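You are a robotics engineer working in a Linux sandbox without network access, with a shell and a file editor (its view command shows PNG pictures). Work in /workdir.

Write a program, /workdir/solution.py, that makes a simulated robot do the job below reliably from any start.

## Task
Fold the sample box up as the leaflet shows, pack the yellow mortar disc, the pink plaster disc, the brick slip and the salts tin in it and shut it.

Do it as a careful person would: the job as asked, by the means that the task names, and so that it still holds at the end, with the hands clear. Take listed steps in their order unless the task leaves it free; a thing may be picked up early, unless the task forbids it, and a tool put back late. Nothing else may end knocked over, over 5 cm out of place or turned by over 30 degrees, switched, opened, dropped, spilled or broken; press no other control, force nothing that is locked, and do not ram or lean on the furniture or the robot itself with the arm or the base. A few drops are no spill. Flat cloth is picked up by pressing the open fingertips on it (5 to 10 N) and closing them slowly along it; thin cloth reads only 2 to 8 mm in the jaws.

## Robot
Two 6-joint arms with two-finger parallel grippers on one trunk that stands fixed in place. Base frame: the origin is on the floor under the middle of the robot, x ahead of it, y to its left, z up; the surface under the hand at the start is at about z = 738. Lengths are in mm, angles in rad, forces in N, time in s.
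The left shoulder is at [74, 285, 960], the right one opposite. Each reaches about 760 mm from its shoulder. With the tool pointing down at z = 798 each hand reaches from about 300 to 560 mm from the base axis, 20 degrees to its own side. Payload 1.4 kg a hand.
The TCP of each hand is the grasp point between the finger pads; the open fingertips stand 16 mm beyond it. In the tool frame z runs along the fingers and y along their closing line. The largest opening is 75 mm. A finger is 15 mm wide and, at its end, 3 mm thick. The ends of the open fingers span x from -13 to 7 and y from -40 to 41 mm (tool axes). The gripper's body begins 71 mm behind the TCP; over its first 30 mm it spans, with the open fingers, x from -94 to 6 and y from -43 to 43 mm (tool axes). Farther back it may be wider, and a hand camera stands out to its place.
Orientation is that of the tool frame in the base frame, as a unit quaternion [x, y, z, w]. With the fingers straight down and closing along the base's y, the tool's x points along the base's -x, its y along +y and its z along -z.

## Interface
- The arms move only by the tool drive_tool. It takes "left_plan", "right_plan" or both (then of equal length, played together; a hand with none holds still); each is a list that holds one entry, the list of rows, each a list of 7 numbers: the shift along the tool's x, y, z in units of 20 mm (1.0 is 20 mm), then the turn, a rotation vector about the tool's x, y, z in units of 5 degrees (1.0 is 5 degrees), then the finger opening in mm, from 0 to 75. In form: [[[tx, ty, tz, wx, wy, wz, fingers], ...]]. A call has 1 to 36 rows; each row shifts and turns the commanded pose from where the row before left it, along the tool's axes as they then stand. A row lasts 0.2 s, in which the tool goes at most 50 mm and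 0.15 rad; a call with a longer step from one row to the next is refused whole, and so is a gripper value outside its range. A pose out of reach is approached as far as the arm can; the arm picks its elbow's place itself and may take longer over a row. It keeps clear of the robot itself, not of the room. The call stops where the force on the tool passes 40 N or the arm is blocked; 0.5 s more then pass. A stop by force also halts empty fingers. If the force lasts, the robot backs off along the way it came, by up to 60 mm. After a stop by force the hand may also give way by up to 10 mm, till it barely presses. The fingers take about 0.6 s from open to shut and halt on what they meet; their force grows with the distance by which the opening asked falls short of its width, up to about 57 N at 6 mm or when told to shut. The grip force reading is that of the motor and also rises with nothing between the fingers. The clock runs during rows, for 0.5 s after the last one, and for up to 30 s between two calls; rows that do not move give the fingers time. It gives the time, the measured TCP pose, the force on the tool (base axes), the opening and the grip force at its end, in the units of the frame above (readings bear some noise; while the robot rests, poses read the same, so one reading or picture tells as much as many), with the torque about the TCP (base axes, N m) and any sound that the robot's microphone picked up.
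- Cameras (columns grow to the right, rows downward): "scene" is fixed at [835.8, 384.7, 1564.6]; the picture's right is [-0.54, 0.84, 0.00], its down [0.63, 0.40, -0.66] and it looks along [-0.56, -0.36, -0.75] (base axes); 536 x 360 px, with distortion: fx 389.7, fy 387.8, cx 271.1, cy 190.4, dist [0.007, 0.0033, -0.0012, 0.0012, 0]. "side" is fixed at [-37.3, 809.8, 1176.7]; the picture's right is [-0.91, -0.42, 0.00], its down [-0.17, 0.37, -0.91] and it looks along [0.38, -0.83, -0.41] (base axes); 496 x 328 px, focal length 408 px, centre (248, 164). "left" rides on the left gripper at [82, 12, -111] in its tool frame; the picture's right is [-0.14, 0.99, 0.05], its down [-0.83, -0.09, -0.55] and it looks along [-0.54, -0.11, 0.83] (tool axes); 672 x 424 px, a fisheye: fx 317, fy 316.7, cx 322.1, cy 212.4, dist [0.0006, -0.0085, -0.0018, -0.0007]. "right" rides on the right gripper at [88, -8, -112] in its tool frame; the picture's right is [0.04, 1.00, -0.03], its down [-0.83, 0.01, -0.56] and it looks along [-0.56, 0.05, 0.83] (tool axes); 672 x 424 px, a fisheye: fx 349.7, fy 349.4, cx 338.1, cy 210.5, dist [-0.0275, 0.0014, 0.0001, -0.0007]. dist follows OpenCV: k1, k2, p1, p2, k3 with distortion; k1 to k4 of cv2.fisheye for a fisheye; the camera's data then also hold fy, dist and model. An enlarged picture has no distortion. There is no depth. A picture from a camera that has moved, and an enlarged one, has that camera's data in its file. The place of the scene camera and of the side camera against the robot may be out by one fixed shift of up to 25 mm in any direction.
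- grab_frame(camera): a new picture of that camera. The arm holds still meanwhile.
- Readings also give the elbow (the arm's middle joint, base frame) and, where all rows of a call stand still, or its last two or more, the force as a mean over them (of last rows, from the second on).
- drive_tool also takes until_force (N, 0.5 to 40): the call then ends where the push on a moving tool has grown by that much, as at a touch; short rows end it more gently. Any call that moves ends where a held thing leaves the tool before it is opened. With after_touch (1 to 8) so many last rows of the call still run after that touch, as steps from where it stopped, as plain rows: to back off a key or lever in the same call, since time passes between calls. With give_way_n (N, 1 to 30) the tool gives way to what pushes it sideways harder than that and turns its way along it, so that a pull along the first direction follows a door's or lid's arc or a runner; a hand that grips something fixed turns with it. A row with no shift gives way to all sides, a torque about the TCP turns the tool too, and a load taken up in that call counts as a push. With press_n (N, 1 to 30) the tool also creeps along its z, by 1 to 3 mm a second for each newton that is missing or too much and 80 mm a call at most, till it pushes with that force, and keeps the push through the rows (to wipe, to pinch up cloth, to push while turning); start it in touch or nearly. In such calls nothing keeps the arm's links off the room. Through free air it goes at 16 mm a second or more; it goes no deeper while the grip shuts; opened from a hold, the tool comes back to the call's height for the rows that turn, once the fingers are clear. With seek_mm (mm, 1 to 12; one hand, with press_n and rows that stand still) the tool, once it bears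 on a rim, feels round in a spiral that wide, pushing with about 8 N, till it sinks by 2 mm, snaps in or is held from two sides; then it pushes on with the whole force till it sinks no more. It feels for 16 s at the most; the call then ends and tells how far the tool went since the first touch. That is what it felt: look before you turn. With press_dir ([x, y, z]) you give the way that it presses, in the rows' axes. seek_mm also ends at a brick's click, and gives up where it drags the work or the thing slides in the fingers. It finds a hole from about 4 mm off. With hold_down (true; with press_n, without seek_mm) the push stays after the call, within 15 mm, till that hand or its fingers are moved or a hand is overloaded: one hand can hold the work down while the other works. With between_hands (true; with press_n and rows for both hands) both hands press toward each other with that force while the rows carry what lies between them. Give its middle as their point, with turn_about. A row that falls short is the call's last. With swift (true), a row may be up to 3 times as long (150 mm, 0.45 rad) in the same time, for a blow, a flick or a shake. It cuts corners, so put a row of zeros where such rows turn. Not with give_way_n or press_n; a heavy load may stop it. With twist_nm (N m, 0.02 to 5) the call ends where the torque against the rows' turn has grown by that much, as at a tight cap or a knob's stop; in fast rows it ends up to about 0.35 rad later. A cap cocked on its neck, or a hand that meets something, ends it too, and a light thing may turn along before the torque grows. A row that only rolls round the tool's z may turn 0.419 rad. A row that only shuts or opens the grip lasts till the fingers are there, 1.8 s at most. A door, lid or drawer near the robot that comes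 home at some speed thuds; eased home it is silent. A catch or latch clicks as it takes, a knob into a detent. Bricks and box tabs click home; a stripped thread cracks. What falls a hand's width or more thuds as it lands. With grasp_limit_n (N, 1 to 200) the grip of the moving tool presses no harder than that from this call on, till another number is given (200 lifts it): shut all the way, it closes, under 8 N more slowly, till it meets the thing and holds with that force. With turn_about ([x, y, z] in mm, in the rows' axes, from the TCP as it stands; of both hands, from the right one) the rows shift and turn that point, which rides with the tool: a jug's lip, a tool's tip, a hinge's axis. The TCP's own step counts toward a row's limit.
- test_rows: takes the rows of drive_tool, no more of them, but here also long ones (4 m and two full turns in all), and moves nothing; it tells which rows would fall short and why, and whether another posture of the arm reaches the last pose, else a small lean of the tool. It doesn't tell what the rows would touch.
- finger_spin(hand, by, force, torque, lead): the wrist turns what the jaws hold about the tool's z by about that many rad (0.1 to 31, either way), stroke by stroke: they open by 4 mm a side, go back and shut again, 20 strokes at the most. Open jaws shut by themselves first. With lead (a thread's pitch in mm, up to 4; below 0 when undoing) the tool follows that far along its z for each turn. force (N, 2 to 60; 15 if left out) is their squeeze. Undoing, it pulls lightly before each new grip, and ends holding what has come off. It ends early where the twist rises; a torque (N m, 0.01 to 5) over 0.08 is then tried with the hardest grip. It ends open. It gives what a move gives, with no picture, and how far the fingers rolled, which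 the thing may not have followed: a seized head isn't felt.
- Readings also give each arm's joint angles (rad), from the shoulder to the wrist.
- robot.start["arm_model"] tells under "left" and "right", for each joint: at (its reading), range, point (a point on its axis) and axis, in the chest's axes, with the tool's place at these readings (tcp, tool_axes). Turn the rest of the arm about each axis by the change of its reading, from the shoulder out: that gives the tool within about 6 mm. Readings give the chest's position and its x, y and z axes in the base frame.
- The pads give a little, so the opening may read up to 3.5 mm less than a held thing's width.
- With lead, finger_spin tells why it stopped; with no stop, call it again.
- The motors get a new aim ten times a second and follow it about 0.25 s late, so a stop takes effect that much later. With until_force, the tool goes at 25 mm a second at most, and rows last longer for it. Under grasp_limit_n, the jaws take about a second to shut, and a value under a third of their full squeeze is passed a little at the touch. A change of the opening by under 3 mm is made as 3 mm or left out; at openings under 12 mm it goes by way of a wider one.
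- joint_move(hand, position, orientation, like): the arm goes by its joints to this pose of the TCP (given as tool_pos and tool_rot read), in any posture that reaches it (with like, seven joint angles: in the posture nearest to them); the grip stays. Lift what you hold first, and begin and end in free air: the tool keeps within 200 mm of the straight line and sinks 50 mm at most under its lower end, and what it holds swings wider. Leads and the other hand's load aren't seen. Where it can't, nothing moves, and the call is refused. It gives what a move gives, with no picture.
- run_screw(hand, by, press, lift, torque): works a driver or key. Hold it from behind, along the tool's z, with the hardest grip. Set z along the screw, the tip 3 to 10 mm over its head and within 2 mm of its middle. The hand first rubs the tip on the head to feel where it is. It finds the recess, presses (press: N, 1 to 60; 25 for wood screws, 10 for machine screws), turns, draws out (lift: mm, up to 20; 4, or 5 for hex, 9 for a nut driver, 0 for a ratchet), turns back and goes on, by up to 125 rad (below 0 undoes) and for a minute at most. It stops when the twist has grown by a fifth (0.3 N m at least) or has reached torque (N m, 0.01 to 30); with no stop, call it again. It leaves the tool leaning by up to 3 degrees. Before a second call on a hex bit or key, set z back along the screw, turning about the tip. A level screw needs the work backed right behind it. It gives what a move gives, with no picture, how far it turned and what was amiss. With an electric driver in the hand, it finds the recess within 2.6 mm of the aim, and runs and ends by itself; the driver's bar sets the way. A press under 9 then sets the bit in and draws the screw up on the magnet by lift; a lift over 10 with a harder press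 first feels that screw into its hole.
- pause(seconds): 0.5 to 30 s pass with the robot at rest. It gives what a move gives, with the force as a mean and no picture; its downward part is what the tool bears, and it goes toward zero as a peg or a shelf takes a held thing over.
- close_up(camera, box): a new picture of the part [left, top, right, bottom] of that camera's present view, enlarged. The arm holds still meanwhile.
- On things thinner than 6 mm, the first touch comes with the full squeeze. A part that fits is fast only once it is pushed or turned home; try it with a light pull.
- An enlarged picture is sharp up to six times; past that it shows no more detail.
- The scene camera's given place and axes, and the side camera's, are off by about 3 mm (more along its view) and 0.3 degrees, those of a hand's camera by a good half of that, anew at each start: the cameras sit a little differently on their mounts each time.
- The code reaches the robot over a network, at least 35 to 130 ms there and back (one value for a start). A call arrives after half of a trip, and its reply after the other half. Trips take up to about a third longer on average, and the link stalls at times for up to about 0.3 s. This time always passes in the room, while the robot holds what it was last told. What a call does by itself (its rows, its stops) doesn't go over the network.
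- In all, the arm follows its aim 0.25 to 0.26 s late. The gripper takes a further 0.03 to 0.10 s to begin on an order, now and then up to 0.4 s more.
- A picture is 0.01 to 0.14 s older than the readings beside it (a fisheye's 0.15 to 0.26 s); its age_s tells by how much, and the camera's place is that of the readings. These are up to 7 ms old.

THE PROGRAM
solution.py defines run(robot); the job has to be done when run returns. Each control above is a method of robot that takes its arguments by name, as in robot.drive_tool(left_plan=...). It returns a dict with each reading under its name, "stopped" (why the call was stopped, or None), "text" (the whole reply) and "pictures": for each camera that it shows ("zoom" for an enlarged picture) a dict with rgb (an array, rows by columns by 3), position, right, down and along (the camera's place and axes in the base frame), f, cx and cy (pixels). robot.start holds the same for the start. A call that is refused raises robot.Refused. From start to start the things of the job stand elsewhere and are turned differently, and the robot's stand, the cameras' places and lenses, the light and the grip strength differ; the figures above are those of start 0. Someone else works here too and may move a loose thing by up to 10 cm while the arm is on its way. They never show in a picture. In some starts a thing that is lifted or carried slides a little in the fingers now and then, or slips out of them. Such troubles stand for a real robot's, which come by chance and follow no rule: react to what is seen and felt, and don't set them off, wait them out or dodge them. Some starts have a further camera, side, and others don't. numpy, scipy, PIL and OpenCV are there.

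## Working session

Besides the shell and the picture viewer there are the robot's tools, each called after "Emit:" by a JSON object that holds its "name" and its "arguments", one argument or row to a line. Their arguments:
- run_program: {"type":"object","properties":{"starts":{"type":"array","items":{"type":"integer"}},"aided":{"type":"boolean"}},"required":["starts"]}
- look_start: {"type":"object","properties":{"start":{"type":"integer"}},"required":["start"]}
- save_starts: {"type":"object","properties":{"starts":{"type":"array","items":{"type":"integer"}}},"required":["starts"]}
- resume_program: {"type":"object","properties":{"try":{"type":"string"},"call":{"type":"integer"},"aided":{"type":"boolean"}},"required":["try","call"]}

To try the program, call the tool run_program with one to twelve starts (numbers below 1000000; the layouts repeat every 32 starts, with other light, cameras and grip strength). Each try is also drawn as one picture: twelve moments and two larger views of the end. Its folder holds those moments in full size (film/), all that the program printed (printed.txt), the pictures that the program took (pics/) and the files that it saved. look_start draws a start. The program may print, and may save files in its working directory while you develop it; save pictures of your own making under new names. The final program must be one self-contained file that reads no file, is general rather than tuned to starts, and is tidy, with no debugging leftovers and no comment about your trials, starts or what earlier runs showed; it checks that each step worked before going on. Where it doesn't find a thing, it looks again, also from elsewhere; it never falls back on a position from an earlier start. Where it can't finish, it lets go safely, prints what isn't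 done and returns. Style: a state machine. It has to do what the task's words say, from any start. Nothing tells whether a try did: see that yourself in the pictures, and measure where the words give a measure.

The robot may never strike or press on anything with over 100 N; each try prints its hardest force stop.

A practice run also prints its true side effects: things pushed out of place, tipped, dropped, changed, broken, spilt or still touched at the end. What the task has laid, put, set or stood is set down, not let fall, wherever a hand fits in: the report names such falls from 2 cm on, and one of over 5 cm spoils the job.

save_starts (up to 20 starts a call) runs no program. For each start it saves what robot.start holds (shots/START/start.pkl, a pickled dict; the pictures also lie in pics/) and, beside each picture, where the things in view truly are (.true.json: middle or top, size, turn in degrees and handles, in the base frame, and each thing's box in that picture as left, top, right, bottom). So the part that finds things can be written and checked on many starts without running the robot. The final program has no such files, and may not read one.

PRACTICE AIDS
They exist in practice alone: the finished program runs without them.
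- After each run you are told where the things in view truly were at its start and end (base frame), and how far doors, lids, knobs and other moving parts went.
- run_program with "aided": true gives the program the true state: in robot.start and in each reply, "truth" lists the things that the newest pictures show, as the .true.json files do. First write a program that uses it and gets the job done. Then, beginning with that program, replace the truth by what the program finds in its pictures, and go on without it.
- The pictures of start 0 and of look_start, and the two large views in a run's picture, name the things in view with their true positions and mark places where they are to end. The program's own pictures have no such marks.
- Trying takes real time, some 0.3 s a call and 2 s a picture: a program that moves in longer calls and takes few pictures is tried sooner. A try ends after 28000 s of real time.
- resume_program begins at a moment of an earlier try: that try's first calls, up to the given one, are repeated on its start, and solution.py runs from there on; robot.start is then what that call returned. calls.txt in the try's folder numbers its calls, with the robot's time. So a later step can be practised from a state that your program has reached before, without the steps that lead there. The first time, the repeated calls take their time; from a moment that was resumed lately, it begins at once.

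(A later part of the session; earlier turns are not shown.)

```bash
cd /workdir && cat src/c_arms.py src/d_vision.py
```

```text
# --------------------------------------------------------------------------
# The arms' control
# --------------------------------------------------------------------------

Track = namedtuple("Track", "joints opening torque")
FRICTION = np.array([0.24, 0.1, 0.48, 0.36, 0.55, 0.42])
FRICTION_BY_LOAD = np.array([0, 0.075, 0, 0.25, 0, 0])
SERVO_GIVE = np.degrees(1 / np.array([80, 80, 80, 10, 10, 10]))
# Rows: the joints' zero, their flex and their play, then the poses of the arm's root and of its camera.
FLAW_MEAN = np.array([[0] * 6, [0.04] * 3 + [0.23] * 3, [0.14] * 6, [0, 0, 0, 0, -0.9, 0], [0] * 6])
FLAW_SPREAD = np.array([[1, 0.6, 0.6, 2.5, 2.5, 3], [0.02] * 3 + [0.1] * 3, [0.05] * 6,
                        [5, 4, 3, 0.15, 0.4, 0.1], [1.7, 1.7, 3, 0.17, 0.17, 0.17]])


def posture(motors, load, torque, lead):
    """What decides the true joint angles: the motors' angles, their load and the side on which the play lies."""
    weight = weight_torques(chain(np.eye(4), motors))
    return np.stack([motors, weight + load, np.tanh((weight + torque) / 0.1 + lead)], -2)


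class Arm:
    """One arm: what it was told, what its motors read and where it truly is."""

    def __init__(self, hand, reply):
        self.hand = hand
        self.calibrate(np.zeros(30))
        self.read(reply)
        self.opening = float(np.clip(self.gap, 0, 75))
        self.forget()
        self.adrift = False

    def calibrate(self, flaws):
        self.flaws = flaws
        self.zero, self.flex, self.play, root, mount = FLAW_MEAN + FLAW_SPREAD * flaws.reshape(5, 6)
        self.root, self.mount = ROOT[self.hand] @ rigid(root), rigid(mount)

    def read(self, reply):
        self.reading = reply[self.hand + "_joint angles"]
        T = chain(ROOT[self.hand], motor_angles(self.hand, self.reading))[6]
        T[:3, 3] = reply[self.hand + "_tool_pos"]
        self.motors = solve(ROOT[self.hand], T)[0]
        self.gap = reply[self.hand + "_opening"]

    def forget(self):
        """Take the present posture as the one commanded."""
        self.command = self.motors
        self.lead, self.torque, self.force = np.zeros(6), np.zeros(6), np.zeros(3)
        self.adrift = True
        self.aim = self.joints()

    def state(self):
        return posture(self.motors, (self.command - self.motors) / SERVO_GIVE, self.torque, self.lead)

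    def joints(self, state=None):
        motors, load, side = np.moveaxis(self.state() if state is None else state, -2, 0)
        return motors + self.zero - self.flex * load - self.play * side

    def pose(self, state=None):
        return chain(self.root, self.joints(state))[6]

    def commands(self, track):
        """Motor commands that make up for the flaws, lead each joint by its friction and yield the torques."""
        leads, lead = [], self.lead
        for step in np.diff(track.joints, axis=0, prepend=[self.aim]):
            lead = np.clip(lead + step / 0.12, -1, 1)
            leads.append(lead)
        weight = weight_torques(chain(self.root, track.joints))
        ahead = (FRICTION + FRICTION_BY_LOAD * abs(weight)) * leads + SERVO_GIVE * track.torque
        error = self.joints(posture(track.joints, ahead / SERVO_GIVE, track.torque, leads)) - track.joints
        return track.joints - error + ahead, leads

    def reach(self, T, torque=0.0):
        """Joint angles for true tool poses, and how many degrees motors and commands keep from their limits."""
        q, margin = solve(self.root, T)
        motors = q - self.zero
        return q, np.minimum(margin + 3, np.minimum(spare(motors), spare(motors + SERVO_GIVE * torque)) - 1)

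    def balls(self):
        return arm_balls(self.root, self.aim, self.opening)


class Rig:
    """Both arms and the calls that move them."""

    def __init__(self, robot):
        self.robot = robot
        self.arms = {hand: Arm(hand, robot.start) for hand in HANDS}
        self.heard = ""

    def call(self, name, **arguments):
        try:
            reply = getattr(self.robot, name)(**arguments)
        except self.robot.Refused as refusal:
            raise Trouble(f"{name} was refused: {refusal}")
        if "left_tool_pos" in reply:
            for arm in self.arms.values():
                arm.read(reply)
        self.heard += str(reply.get("heard", ""))
        return reply

    def play(self, tracks, **options):
        """Drive the arms through tracks of equal length."""
        told, leads, poses = {}, {}, {}
        parts = 1
        for hand, track in tracks.items():
            told[hand], leads[hand] = self.arms[hand].commands(track)
            if spare(told[hand]).min() < -1.5:
                raise Trouble(f"the {hand} arm would pass a joint limit")
            told[hand] = np.clip(told[hand], LOW + 0.2, HIGH - 0.2)
            poses[hand] = chain(ROOT[hand], np.vstack([self.arms[hand].command, told[hand]]))[6]
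            steps = inv(poses[hand][:-1]) @ poses[hand][1:]
            parts = np.maximum(parts, np.ceil(np.maximum(norm(steps[:, :3, 3], axis=1) / 46,
                                                         norm(turn_of(steps), axis=1) / 8.2))).astype(int)
        index = np.repeat(np.arange(len(parts)), parts)
        rows = {}
        for hand, P in poses.items():
            P = np.vstack([P[:1]] + [between(A, B, np.arange(1, n + 1) / n, (0, 0, 0)) for A, B, n in zip(P, P[1:], parts)])
            steps = inv(P[:-1]) @ P[1:]
            rows[hand] = np.c_[steps[:, :3, 3] / 20, turn_of(steps) / 5, tracks[hand].opening[index]]
        for first in range(0, len(index), 36):
            reply = self.call("drive_tool", **{hand + "_plan": [r[first:first + 36].tolist()] for hand, r in rows.items()},
                              **options)
            k = index[first:first + 36][-1]
            for hand, track in tracks.items():
                arm = self.arms[hand]
                arm.command, arm.lead = told[hand][k], leads[hand][k]
                arm.aim, arm.opening, arm.torque = (part[k] for part in track)
            fault = reply["stopped"] or next((f"{key}: {reply[key]}" for key in reply if "out of reach" in key), None)
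            if fault:
                for arm in self.arms.values():
                    arm.forget()
                raise Trouble(fault)

    def regain(self, hand):
        """After a stop the commanded pose isn't known exactly: command the present one anew."""
        arm = self.arms[hand]
        if arm.adrift:
            motors = np.clip(arm.motors, LOW + 1, HIGH - 1)
            T = chain(ROOT[hand], motors)[6]
            self.call("joint_move", hand=hand, position=T[:3, 3].tolist(), like=list(arm.reading),
                      orientation=Rotation.from_matrix(T[:3, :3]).as_quat().tolist())
            arm.forget()
            arm.command, arm.adrift = motors, False

    def look(self, hands=HANDS):
        """Pictures from the hands' cameras, once the arms are at rest."""
        self.call("pause", seconds=0.5)
        return [View(self.call("grab_frame", camera=hand)["pictures"][hand], hand, self.arms) for hand in hands]


# --------------------------------------------------------------------------
# Pictures
# --------------------------------------------------------------------------

class View:
    """A picture from a hand's camera, with the state of the arm that took it."""

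    def __init__(self, picture, hand, arms):
        self.arm, self.state = arms[hand], arms[hand].state()
        self.lens = {key: picture.get(key) for key in ("model", "dist", "f", "fy", "cx", "cy")}
        self.rgb = np.asarray(picture["rgb"])
        given = tr(*picture["position"])
        given[:3, :3] = np.transpose([picture["right"], picture["down"], picture["along"]])
        self.bracket = inv(chain(ROOT[hand], self.arm.motors)[6]) @ given
        self.blocked = np.zeros(self.rgb.shape[:2], np.uint8)
        for arm in arms.values():
            X, radii = arm_balls(arm.root, arm.joints(), arm.gap)
            X = apply(inv(self.pose()), X)
            for point, pixel, radius in zip(X, self.project(X), 1.3 * radii + (2 if arm is self.arm else 8)):
                if point[2] > 0.3 * norm(point) and norm(point) > 2.5 * radius:
                    cv2.circle(self.blocked, tuple(int(u) for u in pixel), int(self.lens["f"] * radius / norm(point)), 1, -1)

    def pose(self):
        return self.arm.pose(self.state) @ self.bracket @ self.arm.mount

    def project(self, X):
        """The pixels of points that are given in the camera's frame."""
        lens, k = self.lens, self.lens["dist"]
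        if lens["model"] == "fisheye":
            r = np.maximum(norm(X[..., :2], axis=-1, keepdims=True), 1e-9)
            angle = np.minimum(np.arctan2(r, X[..., 2:]), 1.4)
            u = X[..., :2] / r * angle * np.polyval([*k[::-1], 1], angle ** 2)
        else:
            u = np.clip(X[..., :2] / np.maximum(X[..., 2:], 1e-6), -2, 2)
            if k is not None:
                square = (u * u).sum(-1, keepdims=True)
                u = u * (np.polyval([k[4], k[1], k[0], 1], square) + 2 * u @ [[k[3]], [k[2]]]) + square * (k[3], k[2])
        return u * (lens["f"], lens["fy"] or lens["f"]) + (lens["cx"], lens["cy"])

    def shows(self, X):
        """Which points of the camera's frame lie in the picture and not behind an arm."""
        u = self.project(X)
        inner = np.clip(u, 4, np.array(self.blocked.shape[::-1]) - 5)
        return ((u == inner).all(-1) & (X[..., 2] > 0.55 * norm(X, axis=-1))
                & (self.blocked[inner[..., 1].astype(int), inner[..., 0].astype(int)] == 0))

    def colours(self, pixels, blur=0.7):
        """The logarithms of red, green and blue at a two-dimensional array of pixels."""
        image = np.log(cv2.GaussianBlur(self.rgb.astype(np.float32), (0, 0), blur) + 8)
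        return cv2.remap(image, pixels.astype(np.float32), None, cv2.INTER_LINEAR, borderMode=cv2.BORDER_REPLICATE)

    def plan(self, grid, blur=0.7):
        """The colours at a grid of points of the base frame, and which of them are in view."""
        X = apply(inv(self.pose()), grid)
        return self.colours(self.project(X), blur), self.shows(X)

    def across(self, X, outward, normal):
        """For edge points in the camera's frame: pixels, outward normals, and shifts along those for each mm."""
        u = self.project(X)
        slope = (self.project(X[:, None] + 0.1 * np.eye(3)) - u[:, None]) / 0.1
        n = np.einsum("ij,ijk->ik", np.cross(normal, outward), slope)[:, ::-1] * (1, -1)
        n /= norm(n, axis=1)[:, None] + 1e-9
        n *= np.where(np.einsum("ij,ijk,ik->i", outward, slope, n) < 0, -1, 1)[:, None]
        return u, n, np.einsum("ijk,ik->ij", slope, n)


def level_grid(xs, ys, z):
    return np.stack(np.broadcast_arrays(np.asarray(xs, float)[:, None], np.asarray(ys, float), z), -1)


def peak(score, axis_values):
    """For each row, the place and the height of its highest value, between the samples."""
    rows, k = np.arange(len(score)), np.clip(score.argmax(1), 1, score.shape[1] - 2)
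    before, top, after = score[rows, k - 1], score[rows, k], score[rows, k + 1]
    share = np.clip(0.5 * (before - after) / np.minimum(before - 2 * top + after, -1e-6), -1, 1)
    return axis_values[k] + share * (axis_values[1] - axis_values[0]), top


def robust_step(J, wanted, x, width):
    """The change of x (unit prior) that makes J @ change come near to most of the wanted shifts."""
    step = np.zeros(len(x))
    for _ in range(8):
        weighed = J.T / (width ** 2 + (J @ step - wanted) ** 2) / 6
        step = np.linalg.solve(weighed @ J + np.eye(len(x)), weighed @ wanted - x)
    return step


# --------------------------------------------------------------------------
# Finding the flat blank, and the arms' flaws from it
# --------------------------------------------------------------------------

TABLE_HEIGHT = 740.0
USUAL_SIZE = np.array([193, 184, 53, 9, 2.5])


def whiteness(view, grid):
    """From 1 where the picture shows white card to -1 where it shows something darker; 0 out of view."""
    colours, seen = view.plan(grid, 1.0)
    white = np.log(np.percentile(view.rgb[..., 2], 96) + 8)
    return (np.clip((colours[..., 2] - white + 0.42) / 0.15, -1, 1) * seen).astype(np.float32)


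def spot_blank(views, sizes, yaws, z=TABLE_HEIGHT, cell=5):
    """The flat blank that best matches the white parts of the pictures, among the given sizes and yaws."""
    grid = level_grid(np.arange(0, 900, cell), np.arange(-600, 850, cell), z)
    white = sum(whiteness(view, grid) for view in views)
    best, found, half = -np.inf, None, 500 // cell
    for size in sizes:
        box = Box(size, None)
        for yaw in yaws:
            shape = np.zeros((2 * half + 1,) * 2, np.float32)
            for p in box.panels.values():
                corners = (p.outline @ rz(yaw)[:2, :2].T / cell + half)[:, ::-1]
                cv2.fillPoly(shape, [np.round(corners).astype(np.int32)], 1)
            score = cv2.filter2D(white, -1, shape - 0.9 * cv2.GaussianBlur(shape, (0, 0), 30 / cell),
                                 borderType=cv2.BORDER_CONSTANT)
            if score.max() > best:
                best, found = score.max(), (size, tr(*grid.reshape(-1, 3)[score.argmax()]) @ rz(yaw))
    return Box(*found)


def white_edges(view, X, outward, normal, reach):
    """How far from the given edge points white card ends, where that is seen, and pixels for each mm."""
    u, n, gain = view.across(X, outward, normal)
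    steps = np.arange(-reach - 2, reach + 2.1, 0.5)
    blue = np.exp(view.colours(u[:, None] + steps[:, None] * n[:, None])[..., 2])
    blue /= np.percentile(view.rgb[..., 2], 96) + 8
    drop = (blue[:, 2:-6] - blue[:, 6:-2]) * (blue[:, :-8] > 0.5)
    shift, height = peak(drop * np.exp(-0.3 * (steps[4:-4] / reach) ** 2), steps[4:-4])
    return shift, height > 0.1, gain


def adjust(box, arms, views, reaches):
    """Fit the arms' flaws and the blank's size and place to the pictures; gives the share of edge that fits."""
    start = box.pose

    def edges(x):
        for arm, flaws in zip(arms.values(), (x[:30], x[30:60])):
            arm.calibrate(flaws)
        box.resize(USUAL_SIZE + x[60:65] * (15, 15, 4, 2, 2))
        box.pose = start @ tr(*x[65:68] * (50, 50, 8)) @ rz(10 * x[68])
        X, outward, normal = box.rims()
        T = np.array([inv(view.pose()) @ box.pose for view in views])[:, None]
        return apply(T, X + HALF * normal), apply(T, outward) - T[..., :3, 3], apply(T, normal) - T[..., :3, 3]

    x = np.r_[np.concatenate([arm.flaws for arm in arms.values()]), (box.size - USUAL_SIZE) / (15, 15, 4, 2, 2), 0, 0, 0, 0]
    X = edges(x)[0]
    slopes = np.stack([(edges(x + 0.01 * unit)[0] - X) / 0.01 for unit in np.eye(len(x))], -1)
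    for reach in reaches:
        J, wanted, in_view = [], [], 0
        for view, slope, X, outward, normal in zip(views, slopes, *edges(x)):
            shift, found, gain = white_edges(view, X, outward, normal, reach)
            found &= view.shows(X)
            in_view += view.shows(X).sum()
            J.append(np.einsum("ij,ijk->ik", gain[found], slope[found]))
            wanted.append(shift[found])
        J, wanted = np.vstack(J), np.concatenate(wanted)
        step = robust_step(J, wanted, x, max(0.7, reach / 4))
        x = x + step
    edges(x)
    return (abs(J @ step - wanted) < 1.2).sum() / max(in_view, 200)
```

```bash
cd /workdir && cat src/e_things.py src/f_bench.py
```

```text
# --------------------------------------------------------------------------
# The table and the samples on it
# --------------------------------------------------------------------------

def tint(colours):
    """Red and blue against green, from logarithms: the same in light and in shade."""
    return colours[..., ::2] - colours[..., 1:2]


def slopes(colours, seen):
    """The gradient of each colour as a complex number; zero beside what isn't seen."""
    down, right = np.gradient(colours, axis=(0, 1))
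    return (down + 1j * right) * cv2.erode(seen.astype(np.uint8), np.ones((3, 3)))[..., None]


class Table:
    """The table's near and right edges, and what stands on it behind the blank."""
    CELL, TALL = 5, 290
    XS, YS = np.arange(100, 950, CELL), np.arange(-750, 800, CELL)

    def __init__(self, views, box):
        self.z = box.pose[2, 3] - HALF
        grid = level_grid(self.XS, self.YS, self.z)
        from_card = box.distance(apply(inv(box.pose), grid))
        looks = bare = brightening = 0
        for hand in HANDS:
            plans = [view.plan(grid, 1.5) for view in views if view.arm.hand == hand]
            top = np.median(np.vstack([colours[seen & (abs(from_card - 60) < 45)] for colours, seen in plans]), 0)
            for colours, seen in plans:
                looks = looks + seen
                bare = bare + (seen & (norm(tint(colours - top), axis=-1) < 0.11) & (colours[..., 2] < top[2] + 0.3)
                               | seen & ((colours - top) @ (1, 0, -1) > 0))
                slope = slopes(colours, seen & (from_card > 10)).mean(-1)
                brightening = brightening + slope * abs(slope) / (abs(slope) ** 2 + 0.05 ** 2)
        self.edges = self.find_edges(grid[..., :2], brightening)
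        strange = (bare < 0.3 * looks + 0.1) & (from_card > 8) & (self.inside(grid) > 60) & (grid[..., 0] > 420)
        strange = cv2.morphologyEx(cv2.medianBlur(strange.astype(np.uint8), 5), cv2.MORPH_CLOSE, np.ones((3, 3)))
        core = cv2.morphologyEx(strange, cv2.MORPH_OPEN, cv2.getStructuringElement(cv2.MORPH_ELLIPSE, (21, 21)))
        standing = strange & (cv2.distanceTransform(1 - core, cv2.DIST_L2, 5) < 7)
        self.free = self.CELL * np.minimum(cv2.distanceTransform(1 - standing, cv2.DIST_L2, 5), 200)

    @staticmethod
    def find_edges(places, brightening):
        """The two lines at right angles across which it gets brighter most: rows of inward normal and offset."""
        best, edges = -np.inf, None
        for yaw in np.arange(-25, 25.1, 0.5):
            normals, total, offsets = rz(yaw)[:2, :2].T, 0, []
            for normal, part in zip(normals, (places[..., 0] < 450, places[..., 1] < -150)):
                votes, bounds = np.histogram(places[part] @ normal, 400, (-1000, 1000),
                                             weights=(brightening[part] / complex(*normal)).real)
                votes = votes[1:] + votes[:-1]
                total += votes.max()
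                offsets.append(bounds[votes.argmax() + 1])
            if total > best:
                best, edges = total, np.c_[normals, offsets]
        return edges

    def inside(self, X):
        """How far points lie within the table's edges."""
        return (X[..., :2] @ self.edges[:, :2].T - self.edges[:, 2]).min(-1)

    def room(self, X):
        """How far points are from what stands on the table."""
        cells = (X[..., :2] - (self.XS[0], self.YS[0])) / self.CELL
        beside = map_coordinates(self.free, np.moveaxis(cells, -1, 0), order=1, mode="nearest")
        return np.hypot(beside, np.maximum(X[..., 2] - self.z - self.TALL, 0))


BRICK = "brick slip"
TINTS = {"yellow mortar disc": (0.15, -0.5), "pink plaster disc": (0.25, -0.05), BRICK: (0.58, -0.3), "salts tin": (0, 0)}
SAMPLE_HEIGHT = 18.5


class Sample(namedtuple("Sample", "pose half radius")):
    """A flat block with rounded corners; its pose lies in the middle of its top."""

    def distance(self, X):
        Y = apply(inv(self.pose), X)
        beside = block_distance(Y[..., :2], -self.half, self.half) - self.radius
        return np.where(Y[..., 2] > 0, np.hypot(np.maximum(beside, 0), Y[..., 2]), beside)

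    def outline(self):
        """Points round the top, from its middle, and the normals there, as complex numbers."""
        if self.radius:
            normals = np.exp(2j * np.pi * np.arange(48) / 48)
            return self.radius * normals, normals
        normals = np.repeat([1, 1j, -1, -1j], 12)
        points = normals * (1 + 1j * np.tile(np.linspace(-0.9, 0.9, 12), 4))
        turn = complex(*self.pose[:2, 0])
        return turn * (points.real * self.half[0] + 1j * points.imag * self.half[1]), turn * normals


def find_samples(views, names, low, high, z, cell=1.6):
    """Those of the named samples that the pictures show between two corners, with their tops at height z."""
    grid = level_grid(np.arange(low[0] - 50, high[0] + 50, cell), np.arange(low[1] - 50, high[1] + 50, cell), z)
    weights, hue, grain = 1e-3, 0, 0
    for view in views:
        colours, seen = view.plan(grid, 1.0)
        weight = seen * (300 / norm(grid - view.pose()[:3, 3], axis=-1)) ** 3
        square = (slopes(colours, seen) ** 2).mean(-1)
        weights, hue = weights + weight, hue + weight[..., None] * (tint(colours) - view.arm.white)
        grain = grain + weight * square / (abs(square) + (0.015 * cell) ** 2)
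    hue, grain = hue / weights[..., None], (grain / weights).ravel()
    within = np.pad(np.ones(np.array(grid.shape[:2]) - 2 * int(50 / cell), bool), int(50 / cell))
    found = {}
    for name in names:
        if name == BRICK:
            shapes = [Sample(rz(yaw), k * np.array([32.5, 22.5]), 0) for yaw in range(0, 180, 4) for k in (0.93, 1, 1.07)]
            alike = np.clip((hue[..., 0] - 0.3) / 0.12, 0, 1)
        else:
            shapes = [Sample(np.eye(4), np.zeros(2), radius) for radius in (22.5, 24, 25.5, 27)]
            alike = np.exp(-(((hue - TINTS[name]) / (0.14, 0.24)) ** 2).sum(-1) ** 2)
        alike = cv2.blur(alike * (weights > 0.01), (int(28 / cell),) * 2)
        cells = np.flatnonzero((alike > 0.4) & within)
        best = 0.42
        for shape in shapes if len(cells) else []:
            points, normals = shape.outline()
            shifts = (np.round(points.real / cell) * grid.shape[1] + np.round(points.imag / cell)).astype(int)
            score = sum((grain[cells + shift] / normal ** 2).real for shift, normal in zip(shifts, normals))
            score *= np.sqrt(alike.flat[cells]) / len(points)
            if score.max() > best:
                best = score.max();SC[name]=best
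                found[name] = shape._replace(pose=tr(*grid.reshape(-1, 3)[cells[score.argmax()]]) @ shape.pose)
    return found
SC={}

# --------------------------------------------------------------------------
# Moving among the things
# --------------------------------------------------------------------------

Way = namedtuple("Way", "pose opening force", defaults=(None, (0, 0, 0)))


def rest_pose(hand):
    return at((290, 300 * SIDE[hand], 960), tool(0))


class Bench(Rig):
    """The arms, together with what is known of the things around them."""

    def __init__(self, robot):
        super().__init__(robot)
        self.box = None
        self.table = None
        self.samples = {}
        self.random = np.random.default_rng(0)

    def leeway(self, X, radii):
        """The gap between balls and what no step may touch: the trunk and what stands on the table."""
        gap = np.minimum(*(block_distance(X, low, high) for low, high in TRUNK))
        if self.table:
            gap = np.minimum(gap, self.table.room(X))
        return (gap - radii).min(-1)

    def clearance(self, hand, q, opening):
        """The gap between an arm, in each of the given postures, and everything else."""
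        X, radii = arm_balls(self.arms[hand].root, q, opening)
        gap = X[..., 2] - (self.box.pose[2, 3] if self.box else TABLE_HEIGHT + 60)
        if self.box:
            gap = np.minimum(gap, self.box.distance(apply(inv(self.box.pose), X)))
        for sample in self.samples.values():
            gap = np.minimum(gap, sample.distance(X))
        return np.min([(gap - radii).min(-1), self.leeway(X, radii),
                       ball_gap((X, radii), self.arms[OTHER[hand]].balls()) - 3], 0)

    def route(self, hand, goal, opening):
        """Postures that lead clear of everything from the present one to the goal."""
        arm = self.arms[hand]

        def gap(q):
            return np.min([self.clearance(hand, q, o) for o in {arm.opening, opening}], 0)

        def tips(q):
            return apply(chain(arm.root, q)[6], TIP)

        def needed(q):
            away = norm(tips(q)[:, None] - tips(ends), axis=-1) + abs(q[:, None] - ends).max(-1)
            return np.minimum(14, (end_gaps - 2 + 0.08 * away).min(1))

        def steps(a, b):
            return np.linspace(a, b, int((abs(b - a) / (4, 3, 3, 6, 6, 8)).max()) + 2)[1:]

        ends = np.array([arm.aim, goal])
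        end_gaps, nodes, known = gap(ends), ends, {}
        for spread in (0, 8, 15, 25, 40):
            if spread:
                raised = [tr(0, 0, z) @ T for T in chain(arm.root, ends)[6] for z in (4 * spread, 6 * spread)]
                more = solve(arm.root, np.array(raised + [rest_pose(hand)]))[0]
                mixed = self.random.dirichlet([0.3] * len(more), 50) @ more + self.random.normal(0, spread, (50, 6))
                more = np.clip(np.vstack([more, mixed]), LOW + 8, HIGH - 8)
                nodes = np.vstack([nodes, more[gap(more) > needed(more)]])
            cost = norm((nodes[:, None] - nodes) * (2, 2, 2, 1, 1, 0.5), axis=-1) + 5
            for _ in range(80):
                before = dijkstra(cost, indices=1, return_predecessors=True)[1]
                if before[0] < 0:
                    break
                legs, i = [], 0
                while i != 1:
                    legs.append((i, before[i]))
                    i = before[i]
                for i, j in legs:
                    if (i, j) not in known:
                        q = steps(nodes[i], nodes[j])
                        known[i, j] = (gap(q) > needed(q)).all()
                    if not known[i, j]:
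                        cost[i, j] = cost[j, i] = np.inf
                if all(known[leg] for leg in legs):
                    return np.vstack([steps(nodes[i], nodes[j]) for i, j in legs])
        raise Trouble(f"the {hand} hand finds no clear way")

    def travel(self, hand, pose, opening=None):
        """Go through free air to a pose of the base frame."""
        arm = self.arms[hand]
        opening = arm.opening if opening is None else opening
        self.regain(hand)
        goal, margin = arm.reach(pose)
        if margin < -1:
            raise Trouble(f"the {hand} hand can't reach its place")
        joints = self.route(hand, goal, opening)
        self.play({hand: Track(joints, np.full(len(joints), opening), np.zeros_like(joints))})

    def torque(self, hand, q, force, point=TIP):
        frames = chain(self.arms[hand].root, q)
        return (levers(frames, apply(frames[6], point)) @ force[..., None])[..., 0]

    def move(self, ways, step=20, rows=1, hold=0, point=TIP, **options):
        """Lead a point of each tool straight through ways of the box frame, by steps of at most so many mm."""
        last = {hand: Way(self.aimed(hand), self.arms[hand].opening, self.arms[hand].force) for hand in ways}
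        paths = {hand: [] for hand in ways}
        for k in range(max(map(len, ways.values()))):
            goals = {hand: ways[hand][min(k, len(ways[hand]) - 1)] for hand in ways}
            count = rows
            for hand, goal in goals.items():
                change = inv(last[hand].pose) @ goal.pose
                count = max(count, norm(change[:3, 3]) / step, norm(turn_of(change)) / min(6, step / 2),
                            norm(np.subtract(goal.force, last[hand].force)) / 4)
            shares = np.linspace(0, 1, int(count + 0.9) + 1)[1:]
            for hand, goal in goals.items():
                goal = goal._replace(opening=last[hand].opening) if goal.opening is None else goal
                paths[hand] += [Way(T, goal.opening, t * np.array(goal.force) + (1 - t) * np.array(last[hand].force))
                                for T, t in zip(between(last[hand].pose, goal.pose, shares, point), shares)]
                last[hand] = goal
        tracks = {}
        for hand, path in paths.items():
            poses, openings, forces = map(np.array, zip(*path, *path[-1:] * hold))
            joints, margin = solve(self.arms[hand].root, self.box.pose @ poses)
            if margin.min() < -6:
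                raise Trouble(f"the {hand} hand can't follow its way")
            tracks[hand] = Track(joints, openings, self.torque(hand, joints, forces @ self.box.pose[:3, :3].T, point))
            self.arms[hand].force = forces[-1]
        self.play(tracks, **options)

    def aimed(self, hand):
        """The pose in the box frame that a hand was last sent to."""
        return inv(self.box.pose) @ chain(self.arms[hand].root, self.arms[hand].aim)[6]

    def where(self, hand, point=TIP):
        """Where in the box frame a point of the tool has got to."""
        return apply(inv(self.box.pose) @ self.arms[hand].pose(), point)
```

```bash
cd /workdir && cat src/g_plans.py
```

```text
# --------------------------------------------------------------------------
# The ways in which each step can be done
# --------------------------------------------------------------------------

Pick = namedtuple("Pick", "worth hand how first sweep")
Plan = namedtuple("Plan", "worth pose work hold")
AMPLE = 5.0


class Choices:
    """Ways for a hand to do one thing. Each entry holds a cost, its settings and its key ways in the box frame."""

    def __init__(self, hand, entries, touches=()):
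        self.hand, self.touches = hand, touches
        costs, self.hows, ways = zip(*entries)
        self.costs = np.array(costs)
        self.poses, self.openings, self.forces = (
            np.array([[way[k] for way in entry] for entry in ways], float) for k in range(3))


def down(force):
    return np.array([0.0, 0.0, -force])


def finger(side, opening):
    """The tip of one finger's inner face, in the tool frame."""
    return (0.0, side * opening / 2, 16.0)


def raised(pose, height):
    return tr(0, 0, height - apply(pose, TIP)[2]) @ pose


def standing_on(spot, turn):
    """The pose in which the shut fingers just stand on the flat card."""
    return at((*spot, HALF + 7 * abs(turn[2, 0])), turn)


def press_turns(hand):
    s = -SIDE[hand]
    return [(tilt / 40 + abs(roll) / 120, tool(s * azimuth, tilt, s * roll))
            for azimuth in (0, 30, 60, 90) for tilt in (15, 30, 42) for roll in (-45, 0, 45)]


def presses(hand, spots):
    """Holding the card down at one of the spots, each given with its cost."""
    poses = [(cost + extra, standing_on(spot, turn)) for cost, spot in spots for extra, turn in press_turns(hand)]
    return Choices(hand, [(cost, T, [Way(raised(T, 60), 0), Way(T, 0, down(20))]) for cost, T in poses])


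def pinches(hand, poses, box, walls):
    """Holding a standing wall between the fingers."""
    return Choices(hand, [(cost, T, [Way(raised(T, box.H + 20), 50), Way(T, 40)]) for cost, T in poses], walls)


class Flange:
    """A hand that straddles a panel, its inner finger beside the crease and its outer finger at the cut edge."""

    def __init__(self, box, name, along, side, lean):
        panel = box.panels[name]
        outline = apply(inv(panel.crease), np.pad(panel.outline, ((0, 0), (0, 1))))
        rim = outline[outline[:, 0] < outline[:, 0].min() + 1]
        self.width = -rim[0, 0] - (3 if name == "inner" else 0)
        self.inset = 10 if name == "inner" else min(11, (75 - self.width) / 2)
        self.span = self.width + self.inset
        self.wide = min(75, self.span + 9)
        self.crease = panel.crease @ tr(0, rim[:, 1].mean() + along)
        self.side, self.turn, self.hook = side, rx(lean) @ tool(-90 * side), finger(-side, 75)

    def straddle(self, opening, tilt, z=HALF):
        return self.crease @ at((self.inset, 0, z), ry(tilt) @ self.turn, finger(self.side, opening))

    def hook_at(self, place, force=(0, 0, 0)):
        return Way(self.crease @ at(place, self.turn, self.hook), 75, self.crease[:3, :3] @ force)

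    def push(self, angle, force=0.0):
        return self.hook_at(apply(ry(angle), (12 - self.width, 0, -HALF)), apply(ry(angle), (0, 0, force)))

    def pinch_ways(self):
        return [Way(self.straddle(self.wide, -2.5, 65), self.wide), Way(self.straddle(self.wide, -2.5), 75, down(26)),
                Way(self.straddle(self.span, 35), self.span, down(26))]

    def fold_ways(self):
        return self.pinch_ways() + [self.hook_at((-self.width - 8, 0, 0)), self.push(90, 5), self.push(172, 18)]


def flange_step(box, name):
    """For each hand: its ways to fold a side or a wing, and the other hand's ways to hold the card meanwhile."""
    middle = box.panels[name].outline.mean(0)
    if name.startswith("side"):
        ys = (-box.f + 12, -box.b + 12, box.b - 12, box.f - 12)
    else:
        ys = (box.b + 15, box.f - 12, box.f + 20)
    spots = [(abs(y - middle[1]) / 60, (x, y)) for x in (-45, 0, 45) for y in ys]
    cheapest = min(cost for cost, _ in spots)
    flanges = [(abs(lean) / 16 + abs(along) / 50, Flange(box, name, along, side, lean))
               for along in (-18, 0, 18) for side in (-1, 1) for lean in (-24, -12, 0, 12, 24)]
    return [(Choices(hand, [(cost, flange, flange.fold_ways()) for cost, flange in flanges], box.family(name)),
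             presses(OTHER[hand], [(cost - cheapest, spot) for cost, spot in spots])) for hand in HANDS]


class Ear:
    """Shut fingers that sweep an ear of a standing side round its crease."""

    def __init__(self, box, name, turn):
        self.box, self.name, self.turn = box, name, turn
        self.spot = np.sign(box.panels[name].outline[0]) * (box.a + box.H - 24, box.b + 33)

    def push(self, angle, force=0.0, gap=0.0):
        panel = self.box.panels[self.name]
        T = self.box.frame(self.name, {panel.parent: 90, self.name: angle})
        balls = hand_balls(0.0)[:FINGER_BALLS]
        X = apply(inv(T) @ at(apply(T, (*self.spot, 0)), self.turn), balls[:, :3])
        over = block_distance(X[:, :2], panel.outline.min(0), panel.outline.max(0)) < balls[:, 3]
        depth = (X[over, 2] + balls[over, 3]).max() + HALF + gap
        return Way(at(apply(T, (*self.spot, -depth)), self.turn), 0, T[:3, 2] * force)

    def ways(self):
        ways = [self.push(angle, force) for angle, force in ((-55, 0), (30, 0), (100, 2), (165, 3))]
        return [Way(raised(ways[0].pose, self.box.H + 20), 0)] + ways


def ear_step(box, name):
    sx, sy = np.sign(box.panels[name].outline[0])
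    hand = "left" if sy > 0 else "right"
    ears = [(abs(azimuth - 50) / 40 + abs(tilt - 15) / 25 + abs(roll + 20) / 60,
             Ear(box, name, tool(-sy * azimuth, tilt, -sy * roll)))
            for azimuth in (10, 30, 50, 70) for tilt in (10, 22, 34) for roll in (-50, -20, 10)]
    holds = [(abs(y - 35) / 50 + tilt / 50, at((sx * box.a, -sy * y, box.H - 28), tool(90 * sy, tilt)))
             for y in (15, 35, 55) for tilt in (10, 20, 30, 38, 45)]
    return [(Choices(hand, [(cost, ear, ear.ways()) for cost, ear in ears], [name]),
             pinches(OTHER[hand], holds, box, box.family(box.panels[name].parent)))]


class Front:
    """A hand that raises the front wall and rolls the inner wall over the ears."""

    def __init__(self, box, tilt):
        self.box, self.turn, self.flange = box, tool(0, tilt), Flange(box, "inner", 0, 1, -tilt)
        self.opening = box.H - 12
        self.pusher = finger(1, self.opening + 3)

    def place(self, out, up):
        """A place given in wall heights before the front crease and above it."""
        return 0, -self.box.b - out * self.box.H, up * self.box.H

    def hook_at(self, place, force=(0, 0, 0)):
        return Way(at(place, rx(10) @ self.turn, self.flange.hook), 75, force)

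    def lift(self, wall, roll):
        T = self.box.frame("inner", {"front": wall, "top": roll / 2, "inner": roll / 2})
        return self.hook_at(apply(T, (0, 1 - self.box.end, -HALF)) + down(7), (0, 4 if wall < 20 else 2, 1))

    def push_at(self, place, lean=20, force=(0, 0, 0)):
        return Way(at(place, rx(lean) @ self.turn, self.pusher), self.opening, force)

    def roll(self, angle):
        return self.push_at(apply(tr(0, 3.5 - self.box.b, self.box.H) @ rx(-angle), (0, 0, self.box.H - 20)))

    def astride(self, opening, z, force=0.0):
        return Way(at((0, max(opening, 12) / 2 - self.box.b - HALF, z), self.turn), opening, down(force))

    def ways(self):
        return self.flange.pinch_ways() + [self.lift(65, 25), self.push_at(self.place(2.2, 0.8)), self.roll(0),
                                           self.roll(90), self.astride(0, 15, 33)]


def front_step(box):
    fronts = [(abs(tilt - 10) / 10, Front(box, tilt)) for tilt in (0, 10, 20)]
    spots = [(y / 100, (x, y)) for x in (-30, 0, 30) for y in (45, box.b - 15)]
    return [(Choices("right", [(cost, front, front.ways()) for cost, front in fronts],
                     box.family("front") + ["front earL", "front earR"]), presses("left", spots))]


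class Lid:
    """The left hand at the lid: it pinches the flap, or it pushes with shut fingers."""
    FLANK = (0.0, -5.0, -4.0)

    def __init__(self, box, tilt, x=0.0, highest=85.0):
        self.box, self.turn, self.x, self.highest = box, tool(0, tilt), x, highest
        self.flange = Flange(box, "flap", x, -1, min(tilt, 20))

    def pinch(self, back, flap, distance=24, force=0.0):
        T = self.box.frame("flap", {"back": back, "lid": 0, "flap": flap})
        return Way(at(apply(T, (self.x, self.box.L + distance, 0)), rx(max(38, back + flap) - 90) @ self.turn), 0,
                   apply(rx(back), (0, force, 0)))

    def swing(self, back):
        return self.pinch(back, 34 - back / 3, force=1.5)

    def carry(self, back):
        edge = apply(self.box.frame("lid", {"back": back, "lid": 0}), (self.x, self.box.L, -HALF))
        return Way(at(edge, rx(-45) @ self.turn, self.FLANK), 0)

    def push(self, back, lid, share, force=(0, 0, 0)):
        spot = (self.x, self.box.f + share * (self.box.L - self.box.f), -4)
        return Way(at(apply(self.box.frame("lid", {"back": back, "lid": lid}), spot), rx(-45) @ self.turn), 0, force)

    def behind(self, z):
        return Way(at((self.x, self.box.L + 50, z), rx(-45) @ self.turn), 0)

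    def crease_ways(self):
        return self.flange.pinch_ways() + [self.pinch(0, 15, 70), self.swing(45), self.swing(self.highest), self.pinch(0, 120)]

    def shut_ways(self):
        return [self.behind(110), self.behind(12), self.carry(40), self.carry(70), self.push(92, 0, 0.3),
                self.push(92, 20, 0.65), self.push(92, 60, 0.65), self.push(92, 90, 0.65, down(12))]


def back_step(box):
    lids = [(abs(tilt - 10) / 25 + abs(x) / 30 + (85 - highest) / 15, Lid(box, tilt, x, highest))
            for tilt in (0, 10, 20, 30) for x in (-20, 0) for highest in (85, 70)]
    spots = [(abs(y - 40) / 60, (x, y)) for x in (-25, 0, 25) for y in (10, 40)]
    return [(Choices("left", [(cost, lid, lid.crease_ways()) for cost, lid in lids], box.family("back")),
             presses("right", spots))]


def stop_at(box, y, z, force=(0, 0, 0)):
    """The right hand's shut fingers before the front wall, placed from the middle of its top."""
    return Way(at((0, y - box.b, box.H + z), rx(35) @ tool(0, 10)), 0, force)


def shut_step(box):
    lids = [(abs(tilt - 10) / 15, Lid(box, tilt)) for tilt in (0, 10, 20, 30)]
    holds = [(abs(tilt - 38) / 20, at((36 - box.a, 3 - box.b, box.H - 22), tool(0, tilt))) for tilt in (20, 30, 38)]
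    stops = [stop_at(box, -60, -14), stop_at(box, -45, 45)]
    return [(Choices("left", [(cost, lid, lid.shut_ways()) for cost, lid in lids], box.family("back")),
             Choices("right", [(cost, T, [Way(raised(T, box.H + 20), 50), Way(T, 30)] + stops) for cost, T in holds],
                     box.family("front") + box.family("sideL")))]


def drag_step(box, shift):
    """Both hands press on the flat card and take it along by the shift, given in the box frame."""
    flat, choices = box.flat(), []
    for hand in HANDS:
        s = SIDE[hand]
        ys = [(y, name) for y, name in ((-box.f - 25, "inner"), (-box.b - 25, "front"), (-40, "floor"), (20, "floor"),
                                        (box.b + 30, "back"), (box.f + 40, "lid"), (box.f + 110, "lid"))
              if name in flat and (y > 0 if s > 0 else y < 50)]
        poses = [(cost + abs(x) / 100 + abs(y - 50 - 130 * s) / 100, standing_on((x, y), turn))
                 for x in (-50, 0) for y, _ in ys for cost, turn in press_turns(hand)]
        choices.append(Choices(hand, [(cost / 2, T, [Way(raised(T, 65), 0), Way(T, 0, down(12)), Way(shift @ T, 0, down(12)),
                                                     Way(shift @ raised(T, 65), 0)]) for cost, T in poses]))
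    return [tuple(choices)]


class Planner(Bench):
    """Chooses how a step is done, and where the box has to lie for it."""

    def footing(self, choices, pose):
        """How far the fingertips that come down keep within the table's edges."""
        tips = choices.openings[..., None, None] * [[0, 0.5, 0], [0, -0.5, 0]] + TIP
        tips = apply(choices.poses[:, :, None], tips)
        depth = self.table.inside(apply(pose[..., None, None, None, :, :], tips))
        return np.where(tips[..., 2] < 12, depth, np.inf).min((-1, -2))

    def fit(self, choices, ways=None, samples=()):
        """How far the hand keeps from the table, from the standing card that it may not touch and from samples."""
        balls = hand_balls(choices.openings[:, :ways])
        X, radii = apply(choices.poses[:, :ways, None], balls[..., :3]), balls[..., 3]
        gap = X[..., 2] + np.where(np.arange(X.shape[-2]) < FINGER_BALLS, 100, 0)
        gap = np.minimum(gap, self.box.distance(X, skip=[*choices.touches, *self.box.flat()]))
        for sample in samples:
            gap = np.minimum(gap, sample.distance(apply(self.box.pose, X)))
        return (gap - radii).min((-1, -2))

    def rate(self, choices, pose, fit):
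        """The choices that can be carried out with the box at the pose, the best first."""
        arm = self.arms[choices.hand]
        q, margin = arm.reach(pose @ choices.poses)
        worth = np.min([margin.min(1), (self.footing(choices, pose) - 6) / 2, fit], 0)
        kept = np.flatnonzero(worth > 0)
        if not len(kept):
            return []
        q, openings = q[kept], choices.openings[kept]
        torque = self.torque(choices.hand, q, choices.forces[kept] @ pose[:3, :3].T)
        X, radii = arm_balls(arm.root, q, openings)
        told = arm_balls(arm.root, q + SERVO_GIVE * torque, openings)[0][:, choices.forces.any((0, 2))]
        sweep = np.concatenate([X, told], 1).reshape(len(kept), -1, 3)
        radii = np.resize(radii, sweep.shape[1])
        worth = np.min([worth[kept], arm.reach(pose @ choices.poses[kept], torque)[1].min(1),
                        (self.leeway(sweep, radii) - 12) / 3], 0)
        picks = [Pick(w, choices.hand, choices.hows[k], Way(choices.poses[k, 0], choices.openings[k, 0]), (X, radii))
                 for w, k, X in zip(np.minimum(worth, AMPLE) - choices.costs[kept], kept, sweep)]
        return sorted((pick for pick, w in zip(picks, worth) if w > 0), key=lambda pick: -pick.worth)

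    def plan_at(self, step, fits, pose):
        """The best plan for a step with the box at the pose, or None."""
        best = Plan(-np.inf, pose, None, None)
        for (working, holding), (work_fit, hold_fit) in zip(step, fits):
            works = self.rate(working, pose, work_fit)[:8]
            holds = self.rate(holding, pose, hold_fit) if works else []
            for work in works:
                near = KDTree(work.sweep[0])
                for hold in holds:
                    worth = work.worth + hold.worth - AMPLE
                    if worth <= best.worth:
                        break
                    distance, k = near.query(hold.sweep[0], 6)
                    gap = (distance - work.sweep[1][k] - hold.sweep[1][:, None]).min()
                    worth -= max(0, 30 - gap) / 4
                    if gap > 8 and worth > best.worth:
                        best = Plan(worth, pose, work, hold)
        return best if best.work else None

    def ease(self, poses):
        """How far a box at each pose keeps from sliding off the table and from what stands on it."""
        box = self.box
        rim = apply(poses[:, None], box.rims()[0][::3])
        floor = apply(poses[:, None], np.pad(box.panels["floor"].outline, ((0, 0), (0, 1))))
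        lid = apply(poses, (0, (box.f + box.L) / 2, 0))
        return np.min([self.table.room(rim).min(1) - 12, self.table.inside(floor).min(1) + 25,
                       self.table.inside(lid) - 15], 0)

    def plan(self, step):
        """The best plan for a step: where the box lies, if that will do, else at a better place nearby."""
        fits = [[self.fit(choices) for choices in pair] for pair in step]
        best = self.plan_at(step, fits, self.box.pose)
        if best and best.worth > 1.5:
            return best
        poses = np.array([tr(x, y, self.box.pose[2, 3]) @ rz(yaw)
                          for x in range(280, 590, 15) for y in range(-175, 230, 25) for yaw in range(-40, 41, 10)])
        poses = poses[self.ease(poses) > 12]
        shift = inv(self.box.pose) @ poses
        front = apply(poses, (0, self.box.rims()[0][:, 1].min(), 0))
        cost = (1 + norm(shift[:, :2, 3], axis=1) / 150 + abs(turn_of(shift)[:, 2]) / 50 + abs(turn_of(poses)[:, 2]) / 50
                + np.maximum(0, 150 - front[:, :2] @ self.table.edges[1, :2] + self.table.edges[1, 2]) / 15)

        def hope(choices, poses):
            margin = self.arms[choices.hand].reach(poses[:, None, None] @ choices.poses)[1].min(-1)
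            parts = apply(choices.poses[:, :, None], [(-44, 0, -90), (-44, 0, -200), (70, 0, -110), (0, 0, -10)])
            room = self.table.room(apply(poses[:, None, None, None], parts)).min((-1, -2))
            worth = np.min([margin - 3, (self.footing(choices, poses) - 14) / 2, (room - 65) / 3], 0)
            return np.where(worth > -1, np.minimum(worth, AMPLE) - choices.costs, -99).max(1)

        hopes = np.full(len(poses), -99.0)
        for working, holding in step:
            worth = hope(working, poses) - cost
            likely = np.argsort(-worth)[:250]
            hopes[likely] = np.maximum(hopes[likely], worth[likely] + hope(holding, poses[likely]) - AMPLE)
        for _ in range(60):
            k = hopes.argmax()
            if hopes[k] <= (best.worth if best else -50):
                break
            plan = self.plan_at(step, fits, poses[k])
            if plan and (not best or min(hopes[k], plan.worth - cost[k]) > best.worth):
                best = plan._replace(worth=min(hopes[k], plan.worth - cost[k]))
            hopes -= 0.3 * (norm(apply(poses, (0, 80, 0)) - apply(poses[k], (0, 80, 0)), axis=1) < 30)
            hopes[k] = -99
        if not best:
            raise Trouble("the hands can't do this step anywhere on the table")
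        return best
```

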